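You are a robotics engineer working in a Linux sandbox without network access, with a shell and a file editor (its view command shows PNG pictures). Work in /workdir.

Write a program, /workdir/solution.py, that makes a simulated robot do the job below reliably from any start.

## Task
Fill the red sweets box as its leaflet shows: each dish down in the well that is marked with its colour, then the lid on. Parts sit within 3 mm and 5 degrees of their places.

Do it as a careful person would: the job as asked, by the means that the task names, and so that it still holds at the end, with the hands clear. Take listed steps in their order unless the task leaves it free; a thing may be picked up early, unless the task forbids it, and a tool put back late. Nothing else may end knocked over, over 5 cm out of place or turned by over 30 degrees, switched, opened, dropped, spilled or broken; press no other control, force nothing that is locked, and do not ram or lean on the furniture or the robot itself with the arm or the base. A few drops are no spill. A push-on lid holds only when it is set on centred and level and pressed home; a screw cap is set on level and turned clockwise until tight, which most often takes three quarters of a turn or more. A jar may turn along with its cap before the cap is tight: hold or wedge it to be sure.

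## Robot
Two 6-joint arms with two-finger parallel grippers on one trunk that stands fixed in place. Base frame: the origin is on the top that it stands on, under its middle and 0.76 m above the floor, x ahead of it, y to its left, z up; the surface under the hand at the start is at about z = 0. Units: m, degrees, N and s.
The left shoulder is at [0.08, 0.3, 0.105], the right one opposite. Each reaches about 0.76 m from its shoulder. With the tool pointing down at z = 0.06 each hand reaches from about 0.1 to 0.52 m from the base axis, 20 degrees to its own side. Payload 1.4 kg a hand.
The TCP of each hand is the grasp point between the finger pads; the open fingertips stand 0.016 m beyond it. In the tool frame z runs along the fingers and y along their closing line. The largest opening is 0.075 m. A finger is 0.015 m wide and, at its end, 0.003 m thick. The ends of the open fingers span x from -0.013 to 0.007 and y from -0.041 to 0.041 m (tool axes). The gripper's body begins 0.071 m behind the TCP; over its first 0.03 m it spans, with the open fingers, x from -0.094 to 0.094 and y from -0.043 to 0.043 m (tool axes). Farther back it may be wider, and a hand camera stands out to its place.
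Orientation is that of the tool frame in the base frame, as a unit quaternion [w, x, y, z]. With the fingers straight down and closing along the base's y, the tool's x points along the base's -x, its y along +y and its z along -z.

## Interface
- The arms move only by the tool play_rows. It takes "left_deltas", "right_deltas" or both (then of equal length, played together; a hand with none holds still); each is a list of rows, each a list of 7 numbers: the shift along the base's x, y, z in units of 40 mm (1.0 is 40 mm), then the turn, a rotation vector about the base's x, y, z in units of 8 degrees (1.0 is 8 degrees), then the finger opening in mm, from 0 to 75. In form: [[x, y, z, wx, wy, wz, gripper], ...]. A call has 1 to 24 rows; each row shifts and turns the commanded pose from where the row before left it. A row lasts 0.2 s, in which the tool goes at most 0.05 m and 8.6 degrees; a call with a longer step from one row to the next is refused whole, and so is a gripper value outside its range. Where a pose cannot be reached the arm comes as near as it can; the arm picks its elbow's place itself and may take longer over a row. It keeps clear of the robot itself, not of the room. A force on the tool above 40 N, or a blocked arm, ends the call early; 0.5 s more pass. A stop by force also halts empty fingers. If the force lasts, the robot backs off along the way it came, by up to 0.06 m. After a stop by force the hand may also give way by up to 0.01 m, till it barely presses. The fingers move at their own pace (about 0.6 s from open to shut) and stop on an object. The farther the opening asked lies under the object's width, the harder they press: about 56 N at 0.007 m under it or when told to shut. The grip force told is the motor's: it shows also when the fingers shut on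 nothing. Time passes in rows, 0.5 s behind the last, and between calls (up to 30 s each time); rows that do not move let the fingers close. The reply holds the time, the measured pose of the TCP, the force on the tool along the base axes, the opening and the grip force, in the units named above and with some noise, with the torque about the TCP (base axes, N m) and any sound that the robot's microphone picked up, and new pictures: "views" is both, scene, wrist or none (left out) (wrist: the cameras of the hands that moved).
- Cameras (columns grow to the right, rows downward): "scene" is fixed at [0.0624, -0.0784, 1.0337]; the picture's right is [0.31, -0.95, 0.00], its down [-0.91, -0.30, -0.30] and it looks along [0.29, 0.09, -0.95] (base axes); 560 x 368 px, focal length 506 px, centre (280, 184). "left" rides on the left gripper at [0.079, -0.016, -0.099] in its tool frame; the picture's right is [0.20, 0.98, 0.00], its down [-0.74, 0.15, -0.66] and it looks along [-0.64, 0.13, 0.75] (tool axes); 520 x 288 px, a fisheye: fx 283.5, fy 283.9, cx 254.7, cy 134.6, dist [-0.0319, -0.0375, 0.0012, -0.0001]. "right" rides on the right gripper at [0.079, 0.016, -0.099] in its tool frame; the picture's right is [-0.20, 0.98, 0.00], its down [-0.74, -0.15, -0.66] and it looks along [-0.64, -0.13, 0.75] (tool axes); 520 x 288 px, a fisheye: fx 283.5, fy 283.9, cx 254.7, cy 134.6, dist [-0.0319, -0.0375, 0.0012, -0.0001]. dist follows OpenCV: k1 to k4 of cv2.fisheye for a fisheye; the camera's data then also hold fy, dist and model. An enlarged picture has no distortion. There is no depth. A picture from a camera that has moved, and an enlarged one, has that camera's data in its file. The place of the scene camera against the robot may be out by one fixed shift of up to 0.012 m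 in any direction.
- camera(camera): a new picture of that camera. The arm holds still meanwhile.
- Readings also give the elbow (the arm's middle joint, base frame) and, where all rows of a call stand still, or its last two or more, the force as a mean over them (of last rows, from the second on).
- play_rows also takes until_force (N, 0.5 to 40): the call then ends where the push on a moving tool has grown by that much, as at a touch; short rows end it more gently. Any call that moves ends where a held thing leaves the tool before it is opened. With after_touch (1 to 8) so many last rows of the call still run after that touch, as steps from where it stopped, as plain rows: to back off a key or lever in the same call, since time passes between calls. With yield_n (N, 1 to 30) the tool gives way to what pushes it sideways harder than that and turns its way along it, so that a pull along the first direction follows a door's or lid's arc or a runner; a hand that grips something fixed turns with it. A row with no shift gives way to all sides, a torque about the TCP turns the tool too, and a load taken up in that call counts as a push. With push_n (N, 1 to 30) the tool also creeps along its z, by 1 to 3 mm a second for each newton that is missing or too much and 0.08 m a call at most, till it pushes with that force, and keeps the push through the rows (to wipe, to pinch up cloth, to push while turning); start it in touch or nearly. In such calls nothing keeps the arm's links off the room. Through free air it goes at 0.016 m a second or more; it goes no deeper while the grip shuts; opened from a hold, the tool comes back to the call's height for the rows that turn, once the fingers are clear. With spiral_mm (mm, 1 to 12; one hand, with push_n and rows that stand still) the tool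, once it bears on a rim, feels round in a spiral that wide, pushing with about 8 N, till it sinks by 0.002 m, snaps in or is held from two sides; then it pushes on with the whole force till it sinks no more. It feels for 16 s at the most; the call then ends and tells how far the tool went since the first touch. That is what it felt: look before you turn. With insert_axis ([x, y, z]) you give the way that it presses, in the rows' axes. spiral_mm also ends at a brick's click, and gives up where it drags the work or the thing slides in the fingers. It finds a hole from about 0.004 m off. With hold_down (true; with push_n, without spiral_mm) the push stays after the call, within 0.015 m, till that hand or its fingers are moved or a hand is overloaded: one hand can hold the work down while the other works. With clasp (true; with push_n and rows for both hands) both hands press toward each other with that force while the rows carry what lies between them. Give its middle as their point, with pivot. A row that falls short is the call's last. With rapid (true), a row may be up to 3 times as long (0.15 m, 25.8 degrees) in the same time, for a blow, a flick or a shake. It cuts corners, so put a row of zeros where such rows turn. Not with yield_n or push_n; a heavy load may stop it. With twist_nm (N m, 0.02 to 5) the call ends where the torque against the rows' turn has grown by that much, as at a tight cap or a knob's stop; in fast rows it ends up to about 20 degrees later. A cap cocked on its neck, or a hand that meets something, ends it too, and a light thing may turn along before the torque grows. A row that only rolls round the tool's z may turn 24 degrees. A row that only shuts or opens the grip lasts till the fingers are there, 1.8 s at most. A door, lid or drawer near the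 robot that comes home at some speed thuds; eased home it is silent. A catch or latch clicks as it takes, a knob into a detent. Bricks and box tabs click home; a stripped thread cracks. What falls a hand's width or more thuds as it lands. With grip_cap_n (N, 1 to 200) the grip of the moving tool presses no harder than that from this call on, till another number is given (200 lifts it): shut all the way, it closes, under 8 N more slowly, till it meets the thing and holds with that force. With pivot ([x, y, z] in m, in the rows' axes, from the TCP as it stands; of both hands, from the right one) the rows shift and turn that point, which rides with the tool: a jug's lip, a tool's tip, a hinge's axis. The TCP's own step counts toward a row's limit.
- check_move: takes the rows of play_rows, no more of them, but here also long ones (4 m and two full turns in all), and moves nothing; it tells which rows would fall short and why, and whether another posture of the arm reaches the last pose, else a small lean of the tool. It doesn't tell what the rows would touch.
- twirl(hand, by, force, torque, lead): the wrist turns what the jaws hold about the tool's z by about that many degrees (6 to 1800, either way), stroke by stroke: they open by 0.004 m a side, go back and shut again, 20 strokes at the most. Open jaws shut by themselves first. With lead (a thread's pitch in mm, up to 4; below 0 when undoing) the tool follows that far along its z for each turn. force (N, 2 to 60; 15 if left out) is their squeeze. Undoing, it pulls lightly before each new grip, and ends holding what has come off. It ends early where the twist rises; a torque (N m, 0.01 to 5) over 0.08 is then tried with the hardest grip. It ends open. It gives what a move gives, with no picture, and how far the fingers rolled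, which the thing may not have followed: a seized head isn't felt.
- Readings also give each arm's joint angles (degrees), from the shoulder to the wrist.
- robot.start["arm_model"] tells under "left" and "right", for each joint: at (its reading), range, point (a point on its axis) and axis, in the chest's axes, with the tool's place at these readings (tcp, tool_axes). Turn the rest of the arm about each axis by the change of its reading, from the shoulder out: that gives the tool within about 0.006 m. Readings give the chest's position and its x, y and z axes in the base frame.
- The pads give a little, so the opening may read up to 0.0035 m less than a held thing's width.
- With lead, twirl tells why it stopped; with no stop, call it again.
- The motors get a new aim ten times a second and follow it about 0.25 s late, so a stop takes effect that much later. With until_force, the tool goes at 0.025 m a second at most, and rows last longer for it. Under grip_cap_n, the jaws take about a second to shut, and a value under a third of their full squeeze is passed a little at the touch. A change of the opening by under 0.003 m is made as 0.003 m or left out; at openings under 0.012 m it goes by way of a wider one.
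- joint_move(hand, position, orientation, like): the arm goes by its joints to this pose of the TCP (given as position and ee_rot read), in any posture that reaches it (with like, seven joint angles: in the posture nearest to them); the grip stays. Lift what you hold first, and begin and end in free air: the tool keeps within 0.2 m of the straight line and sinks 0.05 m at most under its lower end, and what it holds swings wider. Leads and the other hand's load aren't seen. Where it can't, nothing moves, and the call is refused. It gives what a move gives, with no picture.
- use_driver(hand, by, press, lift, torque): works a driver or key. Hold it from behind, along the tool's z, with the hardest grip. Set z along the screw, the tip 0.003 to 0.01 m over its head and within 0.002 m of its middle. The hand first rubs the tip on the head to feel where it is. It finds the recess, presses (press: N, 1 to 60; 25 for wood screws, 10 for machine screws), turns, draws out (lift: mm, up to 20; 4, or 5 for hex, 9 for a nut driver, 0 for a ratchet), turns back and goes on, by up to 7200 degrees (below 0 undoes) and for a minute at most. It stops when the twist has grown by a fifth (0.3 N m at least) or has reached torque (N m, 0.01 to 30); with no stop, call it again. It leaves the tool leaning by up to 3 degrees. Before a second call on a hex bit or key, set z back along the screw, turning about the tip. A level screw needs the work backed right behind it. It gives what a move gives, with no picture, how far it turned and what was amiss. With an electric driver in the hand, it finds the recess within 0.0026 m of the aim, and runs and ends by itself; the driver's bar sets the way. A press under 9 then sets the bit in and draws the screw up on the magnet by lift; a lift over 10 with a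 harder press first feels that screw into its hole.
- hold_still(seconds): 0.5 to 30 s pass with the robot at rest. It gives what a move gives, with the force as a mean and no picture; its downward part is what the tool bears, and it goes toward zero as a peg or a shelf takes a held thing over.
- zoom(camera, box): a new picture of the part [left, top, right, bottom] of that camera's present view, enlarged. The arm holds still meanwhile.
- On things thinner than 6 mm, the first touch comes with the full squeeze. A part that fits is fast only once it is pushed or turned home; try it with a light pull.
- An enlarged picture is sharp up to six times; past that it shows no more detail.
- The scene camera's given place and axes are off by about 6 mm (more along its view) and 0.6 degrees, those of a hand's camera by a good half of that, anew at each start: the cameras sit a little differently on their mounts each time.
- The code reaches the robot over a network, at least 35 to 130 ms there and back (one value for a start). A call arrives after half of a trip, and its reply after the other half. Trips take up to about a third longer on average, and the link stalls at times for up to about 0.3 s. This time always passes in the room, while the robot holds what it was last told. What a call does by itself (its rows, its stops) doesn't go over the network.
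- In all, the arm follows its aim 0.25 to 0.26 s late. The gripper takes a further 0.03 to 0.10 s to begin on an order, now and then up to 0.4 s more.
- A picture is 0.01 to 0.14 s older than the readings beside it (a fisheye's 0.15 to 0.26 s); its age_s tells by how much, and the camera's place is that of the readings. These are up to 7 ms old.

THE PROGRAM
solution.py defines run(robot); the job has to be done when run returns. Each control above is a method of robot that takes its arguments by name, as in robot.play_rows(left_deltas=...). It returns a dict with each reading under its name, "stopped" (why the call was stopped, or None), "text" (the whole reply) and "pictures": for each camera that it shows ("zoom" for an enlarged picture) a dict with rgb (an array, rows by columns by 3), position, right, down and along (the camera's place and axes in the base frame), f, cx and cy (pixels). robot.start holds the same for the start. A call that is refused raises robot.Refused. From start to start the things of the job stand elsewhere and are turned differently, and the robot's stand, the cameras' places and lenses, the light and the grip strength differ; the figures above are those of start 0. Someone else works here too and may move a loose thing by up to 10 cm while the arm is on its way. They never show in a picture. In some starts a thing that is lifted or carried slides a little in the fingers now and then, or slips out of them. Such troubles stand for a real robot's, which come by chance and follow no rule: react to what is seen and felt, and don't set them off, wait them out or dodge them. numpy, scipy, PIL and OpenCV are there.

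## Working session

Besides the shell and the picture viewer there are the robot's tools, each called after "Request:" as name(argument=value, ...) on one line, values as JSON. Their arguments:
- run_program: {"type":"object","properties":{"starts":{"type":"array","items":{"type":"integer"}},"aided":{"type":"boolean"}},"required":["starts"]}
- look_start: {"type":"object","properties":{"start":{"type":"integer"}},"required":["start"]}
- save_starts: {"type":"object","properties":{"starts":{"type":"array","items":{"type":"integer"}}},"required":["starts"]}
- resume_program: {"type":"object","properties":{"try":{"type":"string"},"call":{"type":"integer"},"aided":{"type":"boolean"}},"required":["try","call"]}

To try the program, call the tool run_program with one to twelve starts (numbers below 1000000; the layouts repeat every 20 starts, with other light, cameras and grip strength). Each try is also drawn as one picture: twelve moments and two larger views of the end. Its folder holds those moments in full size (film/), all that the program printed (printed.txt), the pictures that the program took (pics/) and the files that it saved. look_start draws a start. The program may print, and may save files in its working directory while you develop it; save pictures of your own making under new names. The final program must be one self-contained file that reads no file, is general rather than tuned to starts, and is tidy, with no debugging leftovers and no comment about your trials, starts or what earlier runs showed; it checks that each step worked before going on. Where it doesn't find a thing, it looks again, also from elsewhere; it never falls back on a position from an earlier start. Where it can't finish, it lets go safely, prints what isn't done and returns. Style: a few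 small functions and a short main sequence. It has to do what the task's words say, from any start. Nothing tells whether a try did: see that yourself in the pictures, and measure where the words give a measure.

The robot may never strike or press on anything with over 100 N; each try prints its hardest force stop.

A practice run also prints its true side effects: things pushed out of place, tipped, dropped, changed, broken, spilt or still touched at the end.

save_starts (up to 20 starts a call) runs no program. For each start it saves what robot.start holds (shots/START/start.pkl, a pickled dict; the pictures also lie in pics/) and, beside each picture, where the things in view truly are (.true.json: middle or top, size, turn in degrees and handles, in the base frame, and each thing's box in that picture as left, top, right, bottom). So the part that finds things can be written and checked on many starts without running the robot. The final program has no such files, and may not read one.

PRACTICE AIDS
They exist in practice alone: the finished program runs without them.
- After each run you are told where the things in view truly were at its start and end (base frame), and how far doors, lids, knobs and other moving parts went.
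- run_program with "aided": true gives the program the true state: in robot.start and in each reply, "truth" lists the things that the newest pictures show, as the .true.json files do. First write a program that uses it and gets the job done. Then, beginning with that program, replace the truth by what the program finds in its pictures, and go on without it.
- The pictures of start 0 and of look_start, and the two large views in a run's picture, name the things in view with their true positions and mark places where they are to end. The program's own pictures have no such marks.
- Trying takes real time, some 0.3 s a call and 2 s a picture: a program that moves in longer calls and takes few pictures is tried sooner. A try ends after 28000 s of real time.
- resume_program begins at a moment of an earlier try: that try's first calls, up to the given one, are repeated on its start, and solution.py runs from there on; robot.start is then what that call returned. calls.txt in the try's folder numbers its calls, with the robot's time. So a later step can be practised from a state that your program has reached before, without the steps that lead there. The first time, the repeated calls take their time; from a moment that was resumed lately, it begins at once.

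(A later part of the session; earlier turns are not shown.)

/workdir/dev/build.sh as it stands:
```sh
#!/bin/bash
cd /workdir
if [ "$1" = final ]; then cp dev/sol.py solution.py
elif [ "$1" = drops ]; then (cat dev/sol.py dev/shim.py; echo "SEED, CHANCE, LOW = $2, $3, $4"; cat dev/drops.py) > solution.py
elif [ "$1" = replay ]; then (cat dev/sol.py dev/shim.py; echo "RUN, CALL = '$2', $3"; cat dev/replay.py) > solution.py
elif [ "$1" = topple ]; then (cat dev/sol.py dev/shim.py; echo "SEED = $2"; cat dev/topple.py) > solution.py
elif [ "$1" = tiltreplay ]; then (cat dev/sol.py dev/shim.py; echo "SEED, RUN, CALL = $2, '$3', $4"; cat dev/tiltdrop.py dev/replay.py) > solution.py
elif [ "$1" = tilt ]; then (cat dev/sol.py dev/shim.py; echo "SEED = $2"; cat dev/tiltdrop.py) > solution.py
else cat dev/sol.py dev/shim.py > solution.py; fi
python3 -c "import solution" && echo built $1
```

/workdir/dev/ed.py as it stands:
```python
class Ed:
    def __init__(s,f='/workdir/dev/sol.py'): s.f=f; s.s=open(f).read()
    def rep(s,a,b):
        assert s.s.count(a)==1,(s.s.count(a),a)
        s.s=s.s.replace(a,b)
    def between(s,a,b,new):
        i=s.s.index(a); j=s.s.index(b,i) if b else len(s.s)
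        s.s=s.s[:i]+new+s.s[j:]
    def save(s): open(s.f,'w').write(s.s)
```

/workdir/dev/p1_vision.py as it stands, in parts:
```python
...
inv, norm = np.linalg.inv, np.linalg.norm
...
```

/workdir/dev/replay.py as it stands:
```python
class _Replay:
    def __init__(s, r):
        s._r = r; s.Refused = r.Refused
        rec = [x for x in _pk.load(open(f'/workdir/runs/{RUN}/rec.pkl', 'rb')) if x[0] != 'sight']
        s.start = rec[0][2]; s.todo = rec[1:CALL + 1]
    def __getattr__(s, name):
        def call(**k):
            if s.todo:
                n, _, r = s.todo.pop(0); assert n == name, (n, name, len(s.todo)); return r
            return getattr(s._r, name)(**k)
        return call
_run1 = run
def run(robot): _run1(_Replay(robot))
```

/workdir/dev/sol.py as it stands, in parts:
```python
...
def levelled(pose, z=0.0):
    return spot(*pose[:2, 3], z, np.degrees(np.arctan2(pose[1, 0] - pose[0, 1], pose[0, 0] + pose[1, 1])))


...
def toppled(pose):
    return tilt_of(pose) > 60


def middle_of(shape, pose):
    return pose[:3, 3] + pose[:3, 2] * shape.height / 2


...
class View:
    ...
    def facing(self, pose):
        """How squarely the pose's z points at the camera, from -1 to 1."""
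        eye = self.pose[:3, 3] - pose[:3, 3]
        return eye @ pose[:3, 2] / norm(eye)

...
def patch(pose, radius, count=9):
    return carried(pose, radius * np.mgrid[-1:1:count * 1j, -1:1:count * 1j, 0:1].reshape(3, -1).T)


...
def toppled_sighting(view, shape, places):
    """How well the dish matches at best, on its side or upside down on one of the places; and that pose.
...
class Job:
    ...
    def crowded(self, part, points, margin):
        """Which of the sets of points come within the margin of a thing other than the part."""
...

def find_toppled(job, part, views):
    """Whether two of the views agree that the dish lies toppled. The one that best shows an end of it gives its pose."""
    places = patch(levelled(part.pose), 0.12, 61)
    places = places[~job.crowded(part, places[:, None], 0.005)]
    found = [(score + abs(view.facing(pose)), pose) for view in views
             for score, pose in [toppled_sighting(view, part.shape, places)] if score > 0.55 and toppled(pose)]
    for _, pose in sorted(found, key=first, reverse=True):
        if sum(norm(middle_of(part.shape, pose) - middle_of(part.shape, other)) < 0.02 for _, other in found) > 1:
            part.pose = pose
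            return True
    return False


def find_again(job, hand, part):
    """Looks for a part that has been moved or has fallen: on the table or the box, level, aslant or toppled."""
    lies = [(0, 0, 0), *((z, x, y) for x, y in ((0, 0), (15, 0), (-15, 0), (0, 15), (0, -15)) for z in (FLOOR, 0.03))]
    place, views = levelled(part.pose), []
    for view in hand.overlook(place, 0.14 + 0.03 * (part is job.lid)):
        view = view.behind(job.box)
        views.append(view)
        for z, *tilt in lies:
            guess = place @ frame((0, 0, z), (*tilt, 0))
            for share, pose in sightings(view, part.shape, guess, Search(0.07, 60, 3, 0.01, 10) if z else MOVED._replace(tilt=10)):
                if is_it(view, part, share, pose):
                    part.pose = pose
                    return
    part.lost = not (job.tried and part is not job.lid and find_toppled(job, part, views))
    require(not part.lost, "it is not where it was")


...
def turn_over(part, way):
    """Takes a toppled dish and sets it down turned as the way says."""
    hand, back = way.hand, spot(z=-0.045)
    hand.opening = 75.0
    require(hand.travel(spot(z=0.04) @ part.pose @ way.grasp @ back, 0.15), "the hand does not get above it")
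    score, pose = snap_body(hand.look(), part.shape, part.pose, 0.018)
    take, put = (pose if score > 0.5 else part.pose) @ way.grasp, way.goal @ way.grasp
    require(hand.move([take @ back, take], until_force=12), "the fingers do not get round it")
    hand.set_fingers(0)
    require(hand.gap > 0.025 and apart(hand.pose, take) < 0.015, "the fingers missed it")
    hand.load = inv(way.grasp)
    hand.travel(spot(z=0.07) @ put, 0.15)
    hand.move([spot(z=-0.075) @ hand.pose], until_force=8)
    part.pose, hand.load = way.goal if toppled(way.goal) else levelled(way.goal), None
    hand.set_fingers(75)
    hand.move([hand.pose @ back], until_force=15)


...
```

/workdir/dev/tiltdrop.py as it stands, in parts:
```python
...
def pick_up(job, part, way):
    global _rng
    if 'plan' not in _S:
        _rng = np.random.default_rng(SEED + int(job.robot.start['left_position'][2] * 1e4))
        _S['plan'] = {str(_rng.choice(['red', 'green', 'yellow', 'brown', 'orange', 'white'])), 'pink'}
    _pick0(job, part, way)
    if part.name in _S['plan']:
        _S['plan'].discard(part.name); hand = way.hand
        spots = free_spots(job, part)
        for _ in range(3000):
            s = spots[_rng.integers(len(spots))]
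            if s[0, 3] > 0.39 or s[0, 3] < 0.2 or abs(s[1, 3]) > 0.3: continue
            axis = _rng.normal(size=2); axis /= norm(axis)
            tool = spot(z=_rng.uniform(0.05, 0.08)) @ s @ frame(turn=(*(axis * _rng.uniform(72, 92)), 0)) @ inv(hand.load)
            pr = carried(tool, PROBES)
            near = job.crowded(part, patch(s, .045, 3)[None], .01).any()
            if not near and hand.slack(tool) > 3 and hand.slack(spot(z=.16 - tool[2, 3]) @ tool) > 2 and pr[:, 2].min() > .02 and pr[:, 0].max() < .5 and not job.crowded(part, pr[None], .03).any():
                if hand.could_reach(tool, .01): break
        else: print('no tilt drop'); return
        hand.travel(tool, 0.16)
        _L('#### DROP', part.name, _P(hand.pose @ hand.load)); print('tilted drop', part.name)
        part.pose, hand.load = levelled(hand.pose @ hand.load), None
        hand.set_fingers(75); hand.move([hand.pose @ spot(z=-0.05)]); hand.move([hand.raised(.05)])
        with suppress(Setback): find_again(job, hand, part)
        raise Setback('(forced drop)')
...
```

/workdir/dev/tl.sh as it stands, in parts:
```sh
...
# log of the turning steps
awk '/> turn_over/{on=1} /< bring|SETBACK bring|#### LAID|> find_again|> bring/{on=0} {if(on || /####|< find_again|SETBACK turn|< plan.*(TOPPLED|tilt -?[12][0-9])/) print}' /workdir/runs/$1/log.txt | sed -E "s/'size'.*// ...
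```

View /workdir/tmp/a.png

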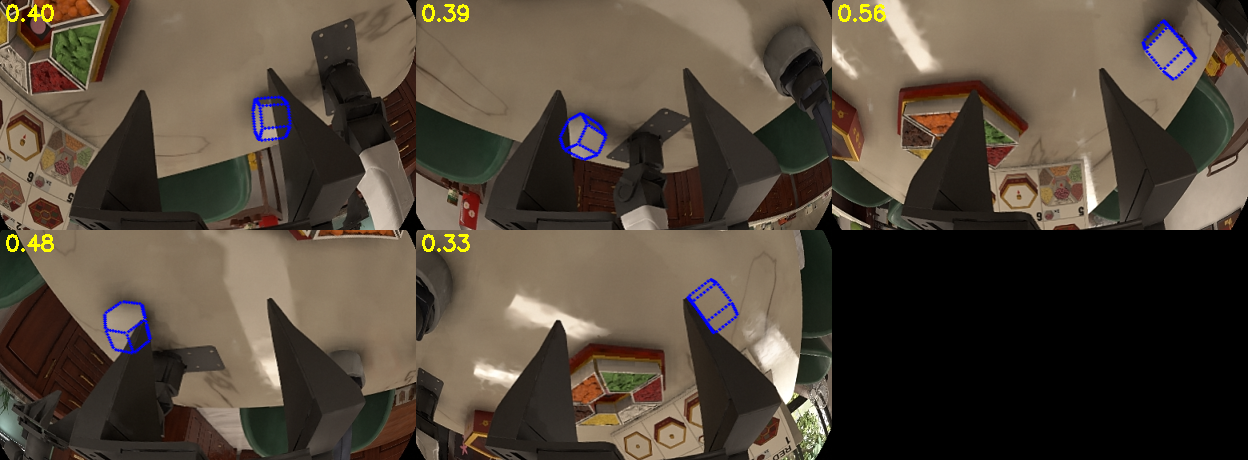

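```bash
cd /workdir/dev && python3 - <<'E'
from ed import *
e=Ed()
e.between('def find_toppled(job, part, views):','def find_again','''def find_toppled(job, part, views):
    """Whether several views agree that the dish lies toppled. The one that best shows an end of it gives its pose."""
    places = patch(levelled(part.pose), 0.12, 61)
    places = places[~job.crowded(part, places[:, None], 0.005)]
    found = [(score + abs(view.facing(pose)), score, middle_of(part.shape, pose), pose) for view in views
             for score, pose in [toppled_sighting(view, part.shape, places)] if toppled(pose)]
    for _, _, middle, pose in sorted(found, key=first, reverse=True):
        if sum(score for _, score, other, _ in found if norm(other - middle) < 0.02) > 1.2:
            part.pose = pose
            return True
    return False


''')
e.rep('(pose if score > 0.5 else part.pose)','(pose if score > 0.4 else part.pose)')
e.save()
E
cd /workdir && dev/build.sh tiltreplay 2 030_start9 335 && wc -l runs/030_start9/calls.txt && sed -n 334,337p runs/030_start9/calls.txt;  grep -E "^ *\[33[4-6] " runs/030_start9/log.txt | cut -c1-80
```

```text
built tiltreplay
489 runs/030_start9/calls.txt
334 554.5 s play_rows
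335 555.5 s play_rows
336 559.7 s play_rows
337 559.8 s camera
  [334 554s] right 2 rows d [ -8.4 -48.3   9.6] [-0.  0. -0.] -> [229.1 155.4  9
  [335 556s] right 2 rows d [ 0. -0. 50.] [ 0. -0.  0.] -> [230.6 154.7 150.5] F
  [335 556s] > find_again 
    [336 560s] right 18 rows d [-35.  -49.1  -8.4] [-67.3 -22.9  44.3] -> [195.7
```

Request:
resume_program(try="030_start9", call=335, aided=true)

```text
start 9: the program ran to its end; ended at 687 s after 79 calls; force stops 0; side effects: none; picture: runs/031_start9/film.png
truly, at the start (base frame, m): sweets box base middle [0.355, 0.0, 0.011], turned -90.0 degrees; coconut dish middle [0.159, 0.048, 0.015], turned 92.0 degrees; melon seed dish middle [0.435, 0.199, 0.015], turned -90.0 degrees; winter melon dish middle [0.207, 0.324, 0.015], turned 143.0 degrees; kumquat dish middle [0.349, 0.23, 0.015], turned -79.0 degrees; tamarind dish middle [0.212, 0.197, 0.015], turned -100.0 degrees; ginger dish middle [0.464, 0.323, 0.015], turned -89.0 degrees; lotus seed dish middle [0.47, -0.165, 0.023], turned -80.0 degrees; sweets box lid middle [0.293, -0.315, 0.041], turned -89.0 degrees; sweets box leaflet middle [0.629, 0.045, 0.133], turned -87.0 degrees
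truly, at the end (base frame, m): sweets box base middle [0.355, 0.0, 0.011], turned -90.0 degrees; coconut dish middle [0.419, 0.0, 0.027], turned -90.0 degrees; melon seed dish middle [0.387, 0.056, 0.027], turned -30.0 degrees; winter melon dish middle [0.323, 0.056, 0.027], turned 30.0 degrees; kumquat dish middle [0.291, 0.0, 0.027], turned 90.0 degrees; tamarind dish middle [0.212, 0.197, 0.015], turned -100.0 degrees; ginger dish middle [0.349, 0.212, 0.015], turned 94.0 degrees; lotus seed dish middle [0.355, 0.0, 0.035], turned -30.0 degrees; sweets box lid middle [0.354, 0.0, 0.053], turned -30.0 degrees
orange: it slipped out of the fingers
tilted drop yellow
yellow: (forced drop)
brown: it slipped out of the fingers
brown: it slipped out of the fingers
tilted drop pink
pink: (forced drop)
The box is filled and closed.
calls 414 cpu 137
```

```bash
cd /workdir && sed -i "s/_S\['plan'\] = {str(_rng.choice(\['red', 'green', 'yellow', 'brown', 'orange', 'white'\])), 'pink'}/_S['plan'] = {*map(str, _rng.choice(['red', 'green', 'yellow', 'brown', 'orange', 'white'], 2, replace=False)), 'pink'}/; s/_rng.uniform(72, 92)/_rng.uniform(77, 100)/; s/range(3000)/range(8000)/" dev/tiltdrop.py && grep -c "replace=False" dev/tiltdrop.py && cp dev/sol.py dev/sol_v9b.py && dev/build.sh tilt 3
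```

```text
1
built tilt
```

Request:
run_program(starts=[0,5,13,15,16,17], aided=true)

```text
start 0: the program ran to its end; ended at 645 s after 634 calls; force stops 1, the hardest at 190 N; side effects: none; picture: runs/032_start0/film.png
truly, at the start (base frame, m): sweets box base middle [0.359, -0.008, 0.011], turned -91.0 degrees; coconut dish middle [0.18, 0.171, 0.015], turned -92.0 degrees; melon seed dish middle [0.432, 0.192, 0.015], turned -90.0 degrees; winter melon dish middle [0.184, 0.3, 0.015], turned -23.0 degrees; kumquat dish middle [0.344, 0.194, 0.015], turned -83.0 degrees; tamarind dish middle [0.305, 0.362, 0.015], turned -108.0 degrees; ginger dish middle [0.411, 0.327, 0.015], turned -82.0 degrees; lotus seed dish middle [0.174, 0.019, 0.023], turned -61.0 degrees; sweets box lid middle [0.255, -0.298, 0.041], turned -81.0 degrees; sweets box leaflet middle [0.608, 0.108, 0.133], turned -88.0 degrees; dining chair middle [0.55, 0.403, -0.342], turned 0.0 degrees
truly, at the end (base frame, m): sweets box base middle [0.359, -0.008, 0.011], turned -91.0 degrees; coconut dish middle [0.423, -0.01, 0.027], turned -92.0 degrees; melon seed dish middle [0.392, 0.047, 0.027], turned -31.0 degrees; winter melon dish middle [0.327, 0.048, 0.027], turned 29.0 degrees; kumquat dish middle [0.295, -0.007, 0.027], turned 89.0 degrees; tamarind dish middle [0.326, -0.064, 0.027], turned 149.0 degrees; ginger dish middle [0.39, -0.065, 0.027], turned -151.0 degrees; lotus seed dish middle [0.104, 0.039, 0.028], turned -157.0 degrees; sweets box lid middle [0.255, -0.298, 0.041], turned -81.0 degrees; sweets box leaflet middle [0.608, 0.108, 0.133], turned -88.0 degrees
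no tilt drop
tilted drop brown
brown: (forced drop)
tilted drop pink
pink: (forced drop)
pink: it or the box is not to be found
Not in place: pink, lid.
calls 634 cpu 75

start 5: the program ran to its end; ended at 445 s after 343 calls; force stops 0; side effects: none; picture: runs/032_start5/film.png
truly, at the start (base frame, m): sweets box base middle [0.355, 0.0, 0.011], turned -90.0 degrees; coconut dish middle [0.139, 0.106, 0.015], turned -70.0 degrees; melon seed dish middle [0.466, 0.195, 0.015], turned -100.0 degrees; winter melon dish middle [0.203, 0.342, 0.015], turned 4.0 degrees; kumquat dish middle [0.348, 0.202, 0.015], turned -79.0 degrees; tamarind dish middle [0.349, 0.334, 0.015], turned -74.0 degrees; ginger dish middle [0.46, 0.34, 0.015], turned -102.0 degrees; lotus seed dish middle [0.47, -0.165, 0.023], turned -80.0 degrees; sweets box lid middle [0.293, -0.311, 0.041], turned -106.0 degrees; sweets box leaflet middle [0.62, 0.036, 0.133], turned -91.0 degrees; dining chair middle [0.55, 0.403, -0.342], turned 0.0 degrees
truly, at the end (base frame, m): sweets box base middle [0.355, 0.0, 0.011], turned -90.0 degrees; coconut dish middle [0.419, 0.0, 0.027], turned -90.0 degrees; melon seed dish middle [0.387, 0.055, 0.027], turned -30.0 degrees; winter melon dish middle [0.323, 0.055, 0.027], turned 30.0 degrees; kumquat dish middle [0.29, 0.0, 0.027], turned 90.0 degrees; tamarind dish middle [0.322, -0.055, 0.027], turned 150.0 degrees; ginger dish middle [0.388, -0.055, 0.027], turned -150.0 degrees; lotus seed dish middle [0.355, 0.0, 0.035], turned -150.0 degrees; sweets box lid middle [0.355, -0.001, 0.053], turned -30.0 degrees
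red: it is not where it was
tilted drop red
red: (forced drop)
tilted drop brown
brown: (forced drop)
tilted drop pink
pink: (forced drop)
The box is filled and closed.
calls 343 cpu 42

start 13: the program ran to its end; ended at 566 s after 357 calls; force stops 0; side effects: none; picture: runs/032_start13/film.png
truly, at the start (base frame, m): sweets box base middle [0.355, 0.0, 0.011], turned -90.0 degrees; coconut dish middle [0.152, 0.05, 0.015], turned -159.0 degrees; melon seed dish middle [0.437, 0.197, 0.015], turned -99.0 degrees; winter melon dish middle [0.233, 0.281, 0.015], turned -103.0 degrees; kumquat dish middle [0.355, 0.19, 0.015], turned -88.0 degrees; tamarind dish middle [0.352, 0.346, 0.015], turned -103.0 degrees; ginger dish middle [0.503, 0.328, 0.015], turned -71.0 degrees; lotus seed dish middle [0.47, -0.165, 0.023], turned -80.0 degrees; sweets box lid middle [0.284, -0.295, 0.041], turned -97.0 degrees; sweets box leaflet middle [0.628, 0.022, 0.133], turned -90.0 degrees; dining chair middle [0.55, 0.403, -0.342], turned 0.0 degrees
truly, at the end (base frame, m): sweets box base middle [0.355, -0.001, 0.011], turned -90.0 degrees; coconut dish middle [0.419, -0.002, 0.027], turned -90.0 degrees; melon seed dish middle [0.387, 0.053, 0.027], turned -30.0 degrees; winter melon dish middle [0.323, 0.054, 0.027], turned 30.0 degrees; kumquat dish middle [0.291, -0.001, 0.027], turned 90.0 degrees; tamarind dish middle [0.323, -0.057, 0.027], turned 150.0 degrees; ginger dish middle [0.387, -0.057, 0.027], turned -150.0 degrees; lotus seed dish middle [0.355, -0.002, 0.035], turned -150.0 degrees; sweets box lid middle [0.354, -0.002, 0.053], turned -30.0 degrees
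no tilt drop
tilted drop yellow
yellow: (forced drop)
tilted drop pink
pink: (forced drop)
The box is filled and closed.
calls 357 cpu 130

start 15: the program ran to its end; ended at 692 s after 1799 calls; force stops 0; side effects: none; picture: runs/032_start15/film.png
truly, at the start (base frame, m): sweets box base middle [0.355, 0.0, 0.011], turned -90.0 degrees; coconut dish middle [0.192, 0.235, 0.015], turned -26.0 degrees; melon seed dish middle [0.439, 0.201, 0.015], turned -87.0 degrees; winter melon dish middle [0.187, 0.35, 0.015], turned 149.0 degrees; kumquat dish middle [0.354, 0.203, 0.015], turned -96.0 degrees; tamarind dish middle [0.32, 0.326, 0.015], turned -87.0 degrees; ginger dish middle [0.431, 0.33, 0.015], turned -84.0 degrees; lotus seed dish middle [0.47, -0.165, 0.023], turned -80.0 degrees; sweets box lid middle [0.284, -0.285, 0.041], turned -86.0 degrees; sweets box leaflet middle [0.62, 0.038, 0.133], turned -90.0 degrees
truly, at the end (base frame, m): sweets box base middle [0.355, 0.0, 0.011], turned -90.0 degrees; coconut dish middle [0.419, 0.0, 0.027], turned -89.0 degrees; melon seed dish middle [0.387, 0.055, 0.027], turned -30.0 degrees; winter melon dish middle [0.322, 0.055, 0.027], turned 30.0 degrees; kumquat dish middle [0.29, 0.0, 0.027], turned 90.0 degrees; tamarind dish middle [0.32, 0.326, 0.015], turned -87.0 degrees; ginger dish middle [0.345, 0.188, 0.015], turned -71.0 degrees; lotus seed dish middle [0.47, -0.165, 0.023], turned -80.0 degrees; sweets box lid middle [0.284, -0.285, 0.041], turned -86.0 degrees; sweets box leaflet middle [0.62, 0.038, 0.133], turned -90.0 degrees
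tilted drop green
green: (forced drop)
tilted drop yellow
yellow: (forced drop)
yellow: the hand does not get above it
yellow: the hand does not get above it
yellow: the hand does not get above it
yellow: the hand does not get above it
yellow: the hand does not get above it
yellow: the hand does not get above it
yellow: the hand does not get above it
yellow: the hand does not get above it
yellow: the hand does not get above it
yellow: the hand does not get above it
yellow: the hand does not get above it
Not in place: yellow, brown, pink, lid.
calls 1799 cpu 115

start 16: the program ran to its end; ended at 525 s after 393 calls; force stops 0; side effects: none; picture: runs/032_start16/film.png
truly, at the start (base frame, m): sweets box base middle [0.355, 0.0, 0.011], turned -90.0 degrees; coconut dish middle [0.171, 0.031, 0.015], turned -80.0 degrees; melon seed dish middle [0.471, 0.201, 0.015], turned -91.0 degrees; winter melon dish middle [0.265, 0.325, 0.015], turned -90.0 degrees; kumquat dish middle [0.366, 0.225, 0.015], turned -91.0 degrees; tamarind dish middle [0.179, 0.256, 0.015], turned -73.0 degrees; ginger dish middle [0.525, 0.345, 0.015], turned -103.0 degrees; lotus seed dish middle [0.47, -0.165, 0.023], turned -80.0 degrees; sweets box lid middle [0.312, -0.297, 0.041], turned -87.0 degrees; sweets box leaflet middle [0.63, 0.047, 0.133], turned -92.0 degrees
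truly, at the end (base frame, m): sweets box base middle [0.355, 0.0, 0.011], turned -90.0 degrees; coconut dish middle [0.419, 0.0, 0.027], turned -91.0 degrees; melon seed dish middle [0.387, 0.056, 0.027], turned -30.0 degrees; winter melon dish middle [0.323, 0.056, 0.027], turned 30.0 degrees; kumquat dish middle [0.291, 0.0, 0.027], turned 90.0 degrees; tamarind dish middle [0.323, -0.055, 0.027], turned 150.0 degrees; ginger dish middle [0.387, -0.056, 0.027], turned -150.0 degrees; lotus seed dish middle [0.355, 0.0, 0.035], turned 150.0 degrees; sweets box lid middle [0.354, -0.001, 0.053], turned -30.0 degrees
tilted drop red
red: (forced drop)
red: it slipped out of the fingers
red: it slipped out of the fingers
orange: it slipped out of the fingers
tilted drop yellow
yellow: (forced drop)
tilted drop pink
pink: (forced drop)
The box is filled and closed.
calls 393 cpu 52

start 17: the program ran to its end; ended at 312 s after 332 calls; force stops 0; side effects: none; picture: runs/032_start17/film.png
truly, at the start (base frame, m): sweets box base middle [0.355, 0.0, 0.011], turned -90.0 degrees; coconut dish middle [0.16, 0.171, 0.015], turned -89.0 degrees; melon seed dish middle [0.442, 0.198, 0.015], turned -83.0 degrees; winter melon dish middle [0.202, 0.358, 0.015], turned -174.0 degrees; kumquat dish middle [0.342, 0.196, 0.015], turned -96.0 degrees; tamarind dish middle [0.311, 0.335, 0.015], turned -86.0 degrees; ginger dish middle [0.501, 0.329, 0.015], turned -103.0 degrees; lotus seed dish middle [0.47, -0.165, 0.023], turned -80.0 degrees; sweets box lid middle [0.308, -0.295, 0.041], turned -91.0 degrees; sweets box leaflet middle [0.622, 0.044, 0.133], turned -92.0 degrees
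truly, at the end (base frame, m): sweets box base middle [0.355, 0.0, 0.011], turned -90.0 degrees; coconut dish middle [0.419, 0.0, 0.027], turned -91.0 degrees; melon seed dish middle [0.386, 0.055, 0.027], turned -30.0 degrees; winter melon dish middle [0.202, 0.358, 0.015], turned -174.0 degrees; kumquat dish middle [0.273, -0.161, 0.015], turned -148.0 degrees; tamarind dish middle [0.311, 0.335, 0.015], turned -86.0 degrees; ginger dish middle [0.501, 0.329, 0.015], turned -103.0 degrees; lotus seed dish middle [0.47, -0.165, 0.023], turned -80.0 degrees; sweets box lid middle [0.308, -0.296, 0.041], turned -91.0 degrees
tilted drop orange
orange: (forced drop)
orange: the hand does not get to its place
orange: the fingers do not get round it
orange: the hand does not get to its place
orange: the hand does not get to its place
orange: the fingers do not get round it
orange: the hand does not get to its place
orange: the hand does not get to its place
orange: the hand does not get to its place
orange: the hand does not get to its place
orange: the hand does not get to its place
orange: the hand does not get to its place
Not in place: orange, green, yellow, brown, pink, lid.
calls 332 cpu 33
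```

```bash
cd /workdir && grep -n -m1 "passed its limit" runs/032_start0/log.txt | cut -d: -f1 | while read n; do sed -n "$((n-7)),$((n+2))p" runs/032_start0/log.txt | sed -E 's/^ *//; s/ +/ /g' | cut -c1-260; done; grep "#### DROP" runs/032_start0/log.txt
```

```text
[299 268s] left 3 rows d [0. 0. 0.] [0. 0. 0.] -> [302.5 362.9 36.9] F [0.5, 0.2, 4.2] gap 0.0552 
[300 269s] left 3 rows d [ 0. 0. 68.3] [ 0. 0. -0.] -> [302.6 362.3 104.3] F [0.1, 0.0, -1.9] gap 0.0552 
[301 269s] sight brown True (304.5,368.6,68.6 yaw -18.3 tilt 1.0,0.8) shares 1.00 ([0.303, 0.363, 0.082], -18.0, 0)
[301 269s] < watch_load reset (304.5,368.6,68.6 yaw -18.3 tilt 1.0,0.8)
[303 274s] left 19 rows d [ -43.4 -140.4 -18.8] [-64.4 -48.2 -7.5] -> [258.6 223.7 93.5] F [-11.7, 5.1, 19.6] gap 0.0552 
[303 274s] #### DROP brown (279.3,201.3,80.7 TOPPLED 80 axis -0.52,0.83)
[304 275s] left 3 rows d [0. 0. 0.] [0. 0. 0.] -> [253.7 220.5 97.3] F [-6.7, -1.4, 13.6] gap 0.0741 
[305 276s] left 2 rows d [-30.6 38.2 10.3] [ 0.5 -0.6 0. ] -> [245.9 244.6 127. ] F [-1.6, -1.6, 1.6] gap 0.0722 stopped in row 2 (left hand): the force on the tool passed its limit at 190 N (the readings are from after the stop); the commanded pose is now the
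[306 278s] left 1 rows d [0. 0. 0.] [-0. -0. -0.] -> [249.2 248. 126.1] F [0.6, 0.6, -2.0] gap 0.075 stops so far: 1, the hardest at 190 N
[306 278s] > find_again 
  [303 274s] #### DROP brown (279.3,201.3,80.7 TOPPLED 80 axis -0.52,0.83)
  [381 358s] #### DROP pink (263.1,102.0,136.1 TOPPLED 62 axis -0.86,0.21)
```

```bash
cd /workdir && awk '/#### DROP/{on=1} on' runs/032_start17/log.txt | sed -E "s/^ *//; s/ +/ /g; s/'size'.*'tilt'/tilt/" | cut -c1-200 | head -42
```

```text
[108 142s] #### DROP orange (246.2,-148.7,77.4 TOPPLED 80 axis -0.73,0.67)
[109 143s] left 3 rows d [0. 0. 0.] [0. 0. 0.] -> [ 223.4 -131.4 90.4] F [0.4, 0.7, 1.0] gap 0.075 
[110 144s] left 2 rows d [-35.4 34.5 7.7] [ 0. 0.1 -0. ] -> [187.3 -96.7 94.7] F [0.3, -1.0, -0.2] gap 0.075 
[111 145s] left 2 rows d [ 0. 0. 50.] [ 0. -0. -0.] -> [186.5 -97.3 145.5] F [0.7, -0.3, -2.3] gap 0.075 
[111 145s] > find_again 
[112 149s] left 18 rows d [29. 22.5 -1.2] [ 73.5 -12.8 -84.2] -> [215.8 -75. 146.6] F [0.4, -0.6, 0.8] gap 0.075 
[113 149s] < find_again ('(270.4,-168.3,5.0 yaw -58.9 tilt -0.3,-1.2)', {'name': 'kumquat dish', 'centre': [0.273, -0.161, 0.015], tilt: 0, 'foot_top_z': [0.0, 0.03]})
[113 149s] ! SETBACK bring (forced drop)
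[113 149s] > bring orange
[114 156s] left 24 rows d [ 38. 403.1 -2.3] [ 2.6 7.1 101. ] -> [252.8 329.4 143.7] F [-0.4, 0.6, 0.2] gap 0.075 
[115 159s] left 11 rows d [-133.8 121.9 0. ] [-1.4 1.5 35.8] -> [120.7 449.8 142.8] F [0.6, 0.4, 0.2] gap 0.075 
[116 159s] < plan right direct=False grasp yaw 90 lean -0 goal (210.0,-100.0,0.0 yaw -60.0 tilt 0.0,0.0)
[117 164s] right 21 rows d [132.5 272.3 -33.7] [ -0.2 0.5 101.1] -> [ 250.7 -175.7 109.7] F [-0.3, 0.6, 0.4] gap 0.0696 
[118 164s] sight orange True (271.2,-159.9,-1.3 yaw -61.1 tilt 0.3,-1.1) shares 0.69 0.99 0.71 0.73 0.71 0.71 0.67 0.99 1.00 0.63 ([0.273, -0.161, 0.015], -58.0, 0)
[118 164s] is_it orange True rim 0.98 1.00 [0.57, 0.68, -0.03]
[119 164s] > pick_up 
[119 164s] > steer 
[120 164s] sight orange True (271.2,-159.8,-1.1 yaw -61.1 tilt 0.4,-1.0) shares 1.00 ([0.273, -0.161, 0.015], -58.0, 0)
[121 168s] right 2 rows d [ 16.6 14.3 -46.1] [ 1.1 0.4 -2.1] -> [ 263. -166.9 75. ] F [0.1, 0.1, 0.7] gap 0.0696 {'until_force': 15} stopped in row 2 (right hand): the force on the tool changed by as 
[122 168s] sight orange True (270.5,-158.7,-1.1 yaw -61.1 tilt 0.3,-0.8) shares 1.00 ([0.273, -0.161, 0.015], -58.0, 0)
[123 169s] right 1 rows d [ 3.7 6.5 -11.4] [ 0.7 0. -1. ] -> [ 263. -167.5 74.8] F [1.5, 0.8, 3.1] gap 0.0696 {'until_force': 15} stopped in row 1 (right hand): the force on the tool changed by as muc
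[124 169s] sight orange True (270.3,-158.4,-1.0 yaw -61.0 tilt 0.2,-1.0) shares 0.98 ([0.273, -0.161, 0.015], -58.0, 0)
[125 170s] right 1 rows d [ 3.4 7.5 -11.1] [ 1.1 -0.2 -0.4] -> [ 262.5 -169. 74.9] F [-1.6, -0.4, -0.1] gap 0.0696 {'until_force': 15} stopped in row 1 (right hand): the force on the tool changed by a
[126 170s] sight orange True (271.1,-157.9,-1.5 yaw -61.2 tilt 0.5,-0.6) shares 0.99 ([0.273, -0.161, 0.015], -58.0, 0)
[127 172s] right 1 rows d [ 4.6 9.3 -11.8] [ 1.1 -0.2 -0.3] -> [ 262.9 -167.9 74.7] F [0.9, 0.8, 1.2] gap 0.0696 {'until_force': 15} stopped in row 1 (right hand): the force on the tool changed by as 
[128 172s] sight orange True (270.0,-158.6,-0.9 yaw -61.0 tilt 0.2,-0.8) shares 0.98 ([0.273, -0.161, 0.015], -58.0, 0)
[129 173s] right 1 rows d [ 3.3 7.6 -11. ] [ 1.5 -0.2 -0.3] -> [ 262.1 -168.9 74.8] F [-0.9, 0.9, 0.5] gap 0.0696 {'until_force': 15} stopped in row 1 (right hand): the force on the tool changed by as
[130 173s] sight orange True (270.6,-158.5,-1.1 yaw -61.3 tilt 0.2,-0.8) shares 0.98 ([0.273, -0.161, 0.015], -58.0, 0)
[131 174s] right 1 rows d [ 4.7 8.8 -11.2] [ 1.2 -0.4 -0.4] -> [ 261.6 -169.2 74.6] F [0.7, 0.8, 1.0] gap 0.0696 {'until_force': 15} stopped in row 1 (right hand): the force on the tool changed by as 
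[132 174s] sight orange True (271.0,-158.1,-1.3 yaw -61.1 tilt 0.5,-0.8) shares 0.98 ([0.273, -0.161, 0.015], -58.0, 0)
[133 176s] right 1 rows d [ 5.5 9.4 -11.2] [ 1.5 -0.1 -0.2] -> [ 262.2 -168.6 74.9] F [0.0, 0.9, 0.6] gap 0.0696 {'until_force': 15} stopped in row 1 (right hand): the force on the tool changed by as 
[134 176s] sight orange True (271.0,-157.9,-1.5 yaw -61.0 tilt 0.4,-0.6) shares 1.00 ([0.273, -0.161, 0.015], -58.0, 0)
[135 177s] right 1 rows d [ 5. 8.9 -11.7] [ 1.3 -0.2 -0.3] -> [ 262.5 -168.5 74.7] F [0.6, 1.0, 1.8] gap 0.0696 {'until_force': 15} stopped in row 1 (right hand): the force on the tool changed by as m
[135 177s] ! SETBACK steer the hand does not get to its place
[135 177s] ! SETBACK pick_up the hand does not get to its place
[135 177s] ! SETBACK bring the hand does not get to its place
[135 177s] > bring orange
[136 177s] < plan right direct=False grasp yaw 90 lean 10 goal (210.0,-100.0,0.0 yaw -120.0 tilt 0.0,0.0)
[137 178s] right 2 rows d [ 3.7 8.3 30.6] [-3.8 8.4 0.4] -> [ 267.3 -158.9 106.3] F [-0.6, -0.2, -1.1] gap 0.0696 
[138 178s] sight orange True (268.2,-159.6,-0.4 yaw -61.2 tilt 0.1,-0.8) shares 0.98 ([0.273, -0.161, 0.015], -58.0, 0)
[138 178s] is_it orange True rim 0.89 1.00 [0.53, 0.62, -0.02]
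[139 178s] > pick_up 
```

```bash
cd /workdir && awk '/#### DROP yellow/{on=1} on' runs/032_start15/log.txt | grep -v "\] check " | sed -E "s/^ *//; s/ +/ /g; s/'size'.*'tilt'/tilt/; s/\{'name': '[a-z ]*', //; s/, 'foot.*//" | grep -E "find_again \(|plan|sight|SETBACK (app|turn)|is_it|snap|turn_over" | cut -c1-150 | head -24; grep "\] check " runs/032_start15/log.txt | tail -3 | cut -c1-170
```

```text
[251 311s] < plan left direct=False grasp yaw -90 lean -10 goal (175.0,100.0,0.0 yaw 0.0 tilt 0.0,0.0)
[257 321s] < plan left direct=False grasp yaw -90 lean -10 goal (175.0,100.0,0.0 yaw 0.0 tilt 0.0,0.0)
[263 324s] < plan left direct=False grasp yaw -90 lean -20 goal (175.0,100.0,0.0 yaw 30.0 tilt 0.0,0.0)
[269 327s] < plan left direct=False grasp yaw -90 lean -10 goal (175.0,100.0,0.0 yaw 0.0 tilt 0.0,0.0)
[276 330s] < plan left direct=False grasp yaw -90 lean -20 goal (175.0,100.0,0.0 yaw 30.0 tilt 0.0,0.0)
[284 333s] < plan left direct=False grasp yaw -90 lean -10 goal (175.0,100.0,0.0 yaw 0.0 tilt 0.0,0.0)
[293 336s] < plan left direct=False grasp yaw -90 lean -30 goal (175.0,100.0,0.0 yaw 30.0 tilt 0.0,0.0)
[302 340s] < plan left direct=False grasp yaw -90 lean -20 goal (175.0,100.0,0.0 yaw 30.0 tilt 0.0,0.0)
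[311 343s] < plan left direct=False grasp yaw -90 lean -10 goal (175.0,100.0,0.0 yaw 0.0 tilt 0.0,0.0)
[320 346s] < plan left direct=False grasp yaw -90 lean -30 goal (175.0,100.0,0.0 yaw 30.0 tilt 0.0,0.0)
[329 349s] < plan left direct=False grasp yaw -90 lean -20 goal (175.0,100.0,0.0 yaw 30.0 tilt 0.0,0.0)
[338 352s] < plan left direct=False grasp yaw -90 lean -10 goal (175.0,100.0,0.0 yaw 0.0 tilt 0.0,0.0)
[347 356s] < plan left direct=False grasp yaw -90 lean -30 goal (175.0,100.0,0.0 yaw 30.0 tilt 0.0,0.0)
[356 359s] < plan left direct=False grasp yaw -90 lean -20 goal (175.0,100.0,0.0 yaw 30.0 tilt 0.0,0.0)
[365 362s] < plan left direct=False grasp yaw -90 lean -10 goal (175.0,100.0,0.0 yaw 0.0 tilt 0.0,0.0)
[374 365s] < plan left direct=False grasp yaw -90 lean -30 goal (175.0,100.0,0.0 yaw 30.0 tilt 0.0,0.0)
[383 369s] < plan left direct=False grasp yaw -90 lean -20 goal (175.0,100.0,0.0 yaw 30.0 tilt 0.0,0.0)
[392 372s] < plan left direct=False grasp yaw -90 lean -10 goal (175.0,100.0,0.0 yaw 0.0 tilt 0.0,0.0)
[401 375s] < plan left direct=False grasp yaw -90 lean -30 goal (175.0,100.0,0.0 yaw 30.0 tilt 0.0,0.0)
[410 379s] < plan left direct=False grasp yaw -90 lean -20 goal (175.0,100.0,0.0 yaw 30.0 tilt 0.0,0.0)
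[419 382s] < plan left direct=False grasp yaw -90 lean -10 goal (175.0,100.0,0.0 yaw 0.0 tilt 0.0,0.0)
[428 385s] < plan left direct=False grasp yaw -90 lean -30 goal (175.0,100.0,0.0 yaw 30.0 tilt 0.0,0.0)
[437 389s] < plan left direct=False grasp yaw -90 lean -20 goal (175.0,100.0,0.0 yaw 30.0 tilt 0.0,0.0)
[446 392s] < plan left direct=False grasp yaw -90 lean -10 goal (175.0,100.0,0.0 yaw 0.0 tilt 0.0,0.0)
    [1790 684s] check left hand would fall short: row 1, 2, 3, 4, 5, 6, 7, 8, 9 (row 1: the arm would meet the robot's body; short by 0.038 m and 16.0 d
    [1791 684s] check left hand would fall short: row 1, 2, 3, 4, 5, 6, 7, 8, 9 (row 1: the arm would meet the robot's body; short by 0.038 m and 16.0 d
    [1792 684s] check left hand would fall short: row 1, 2, 3, 4, 5, 6, 7, 8, 9 (row 1: the arm would meet the robot's body; short by 0.037 m and 16.0 d
```

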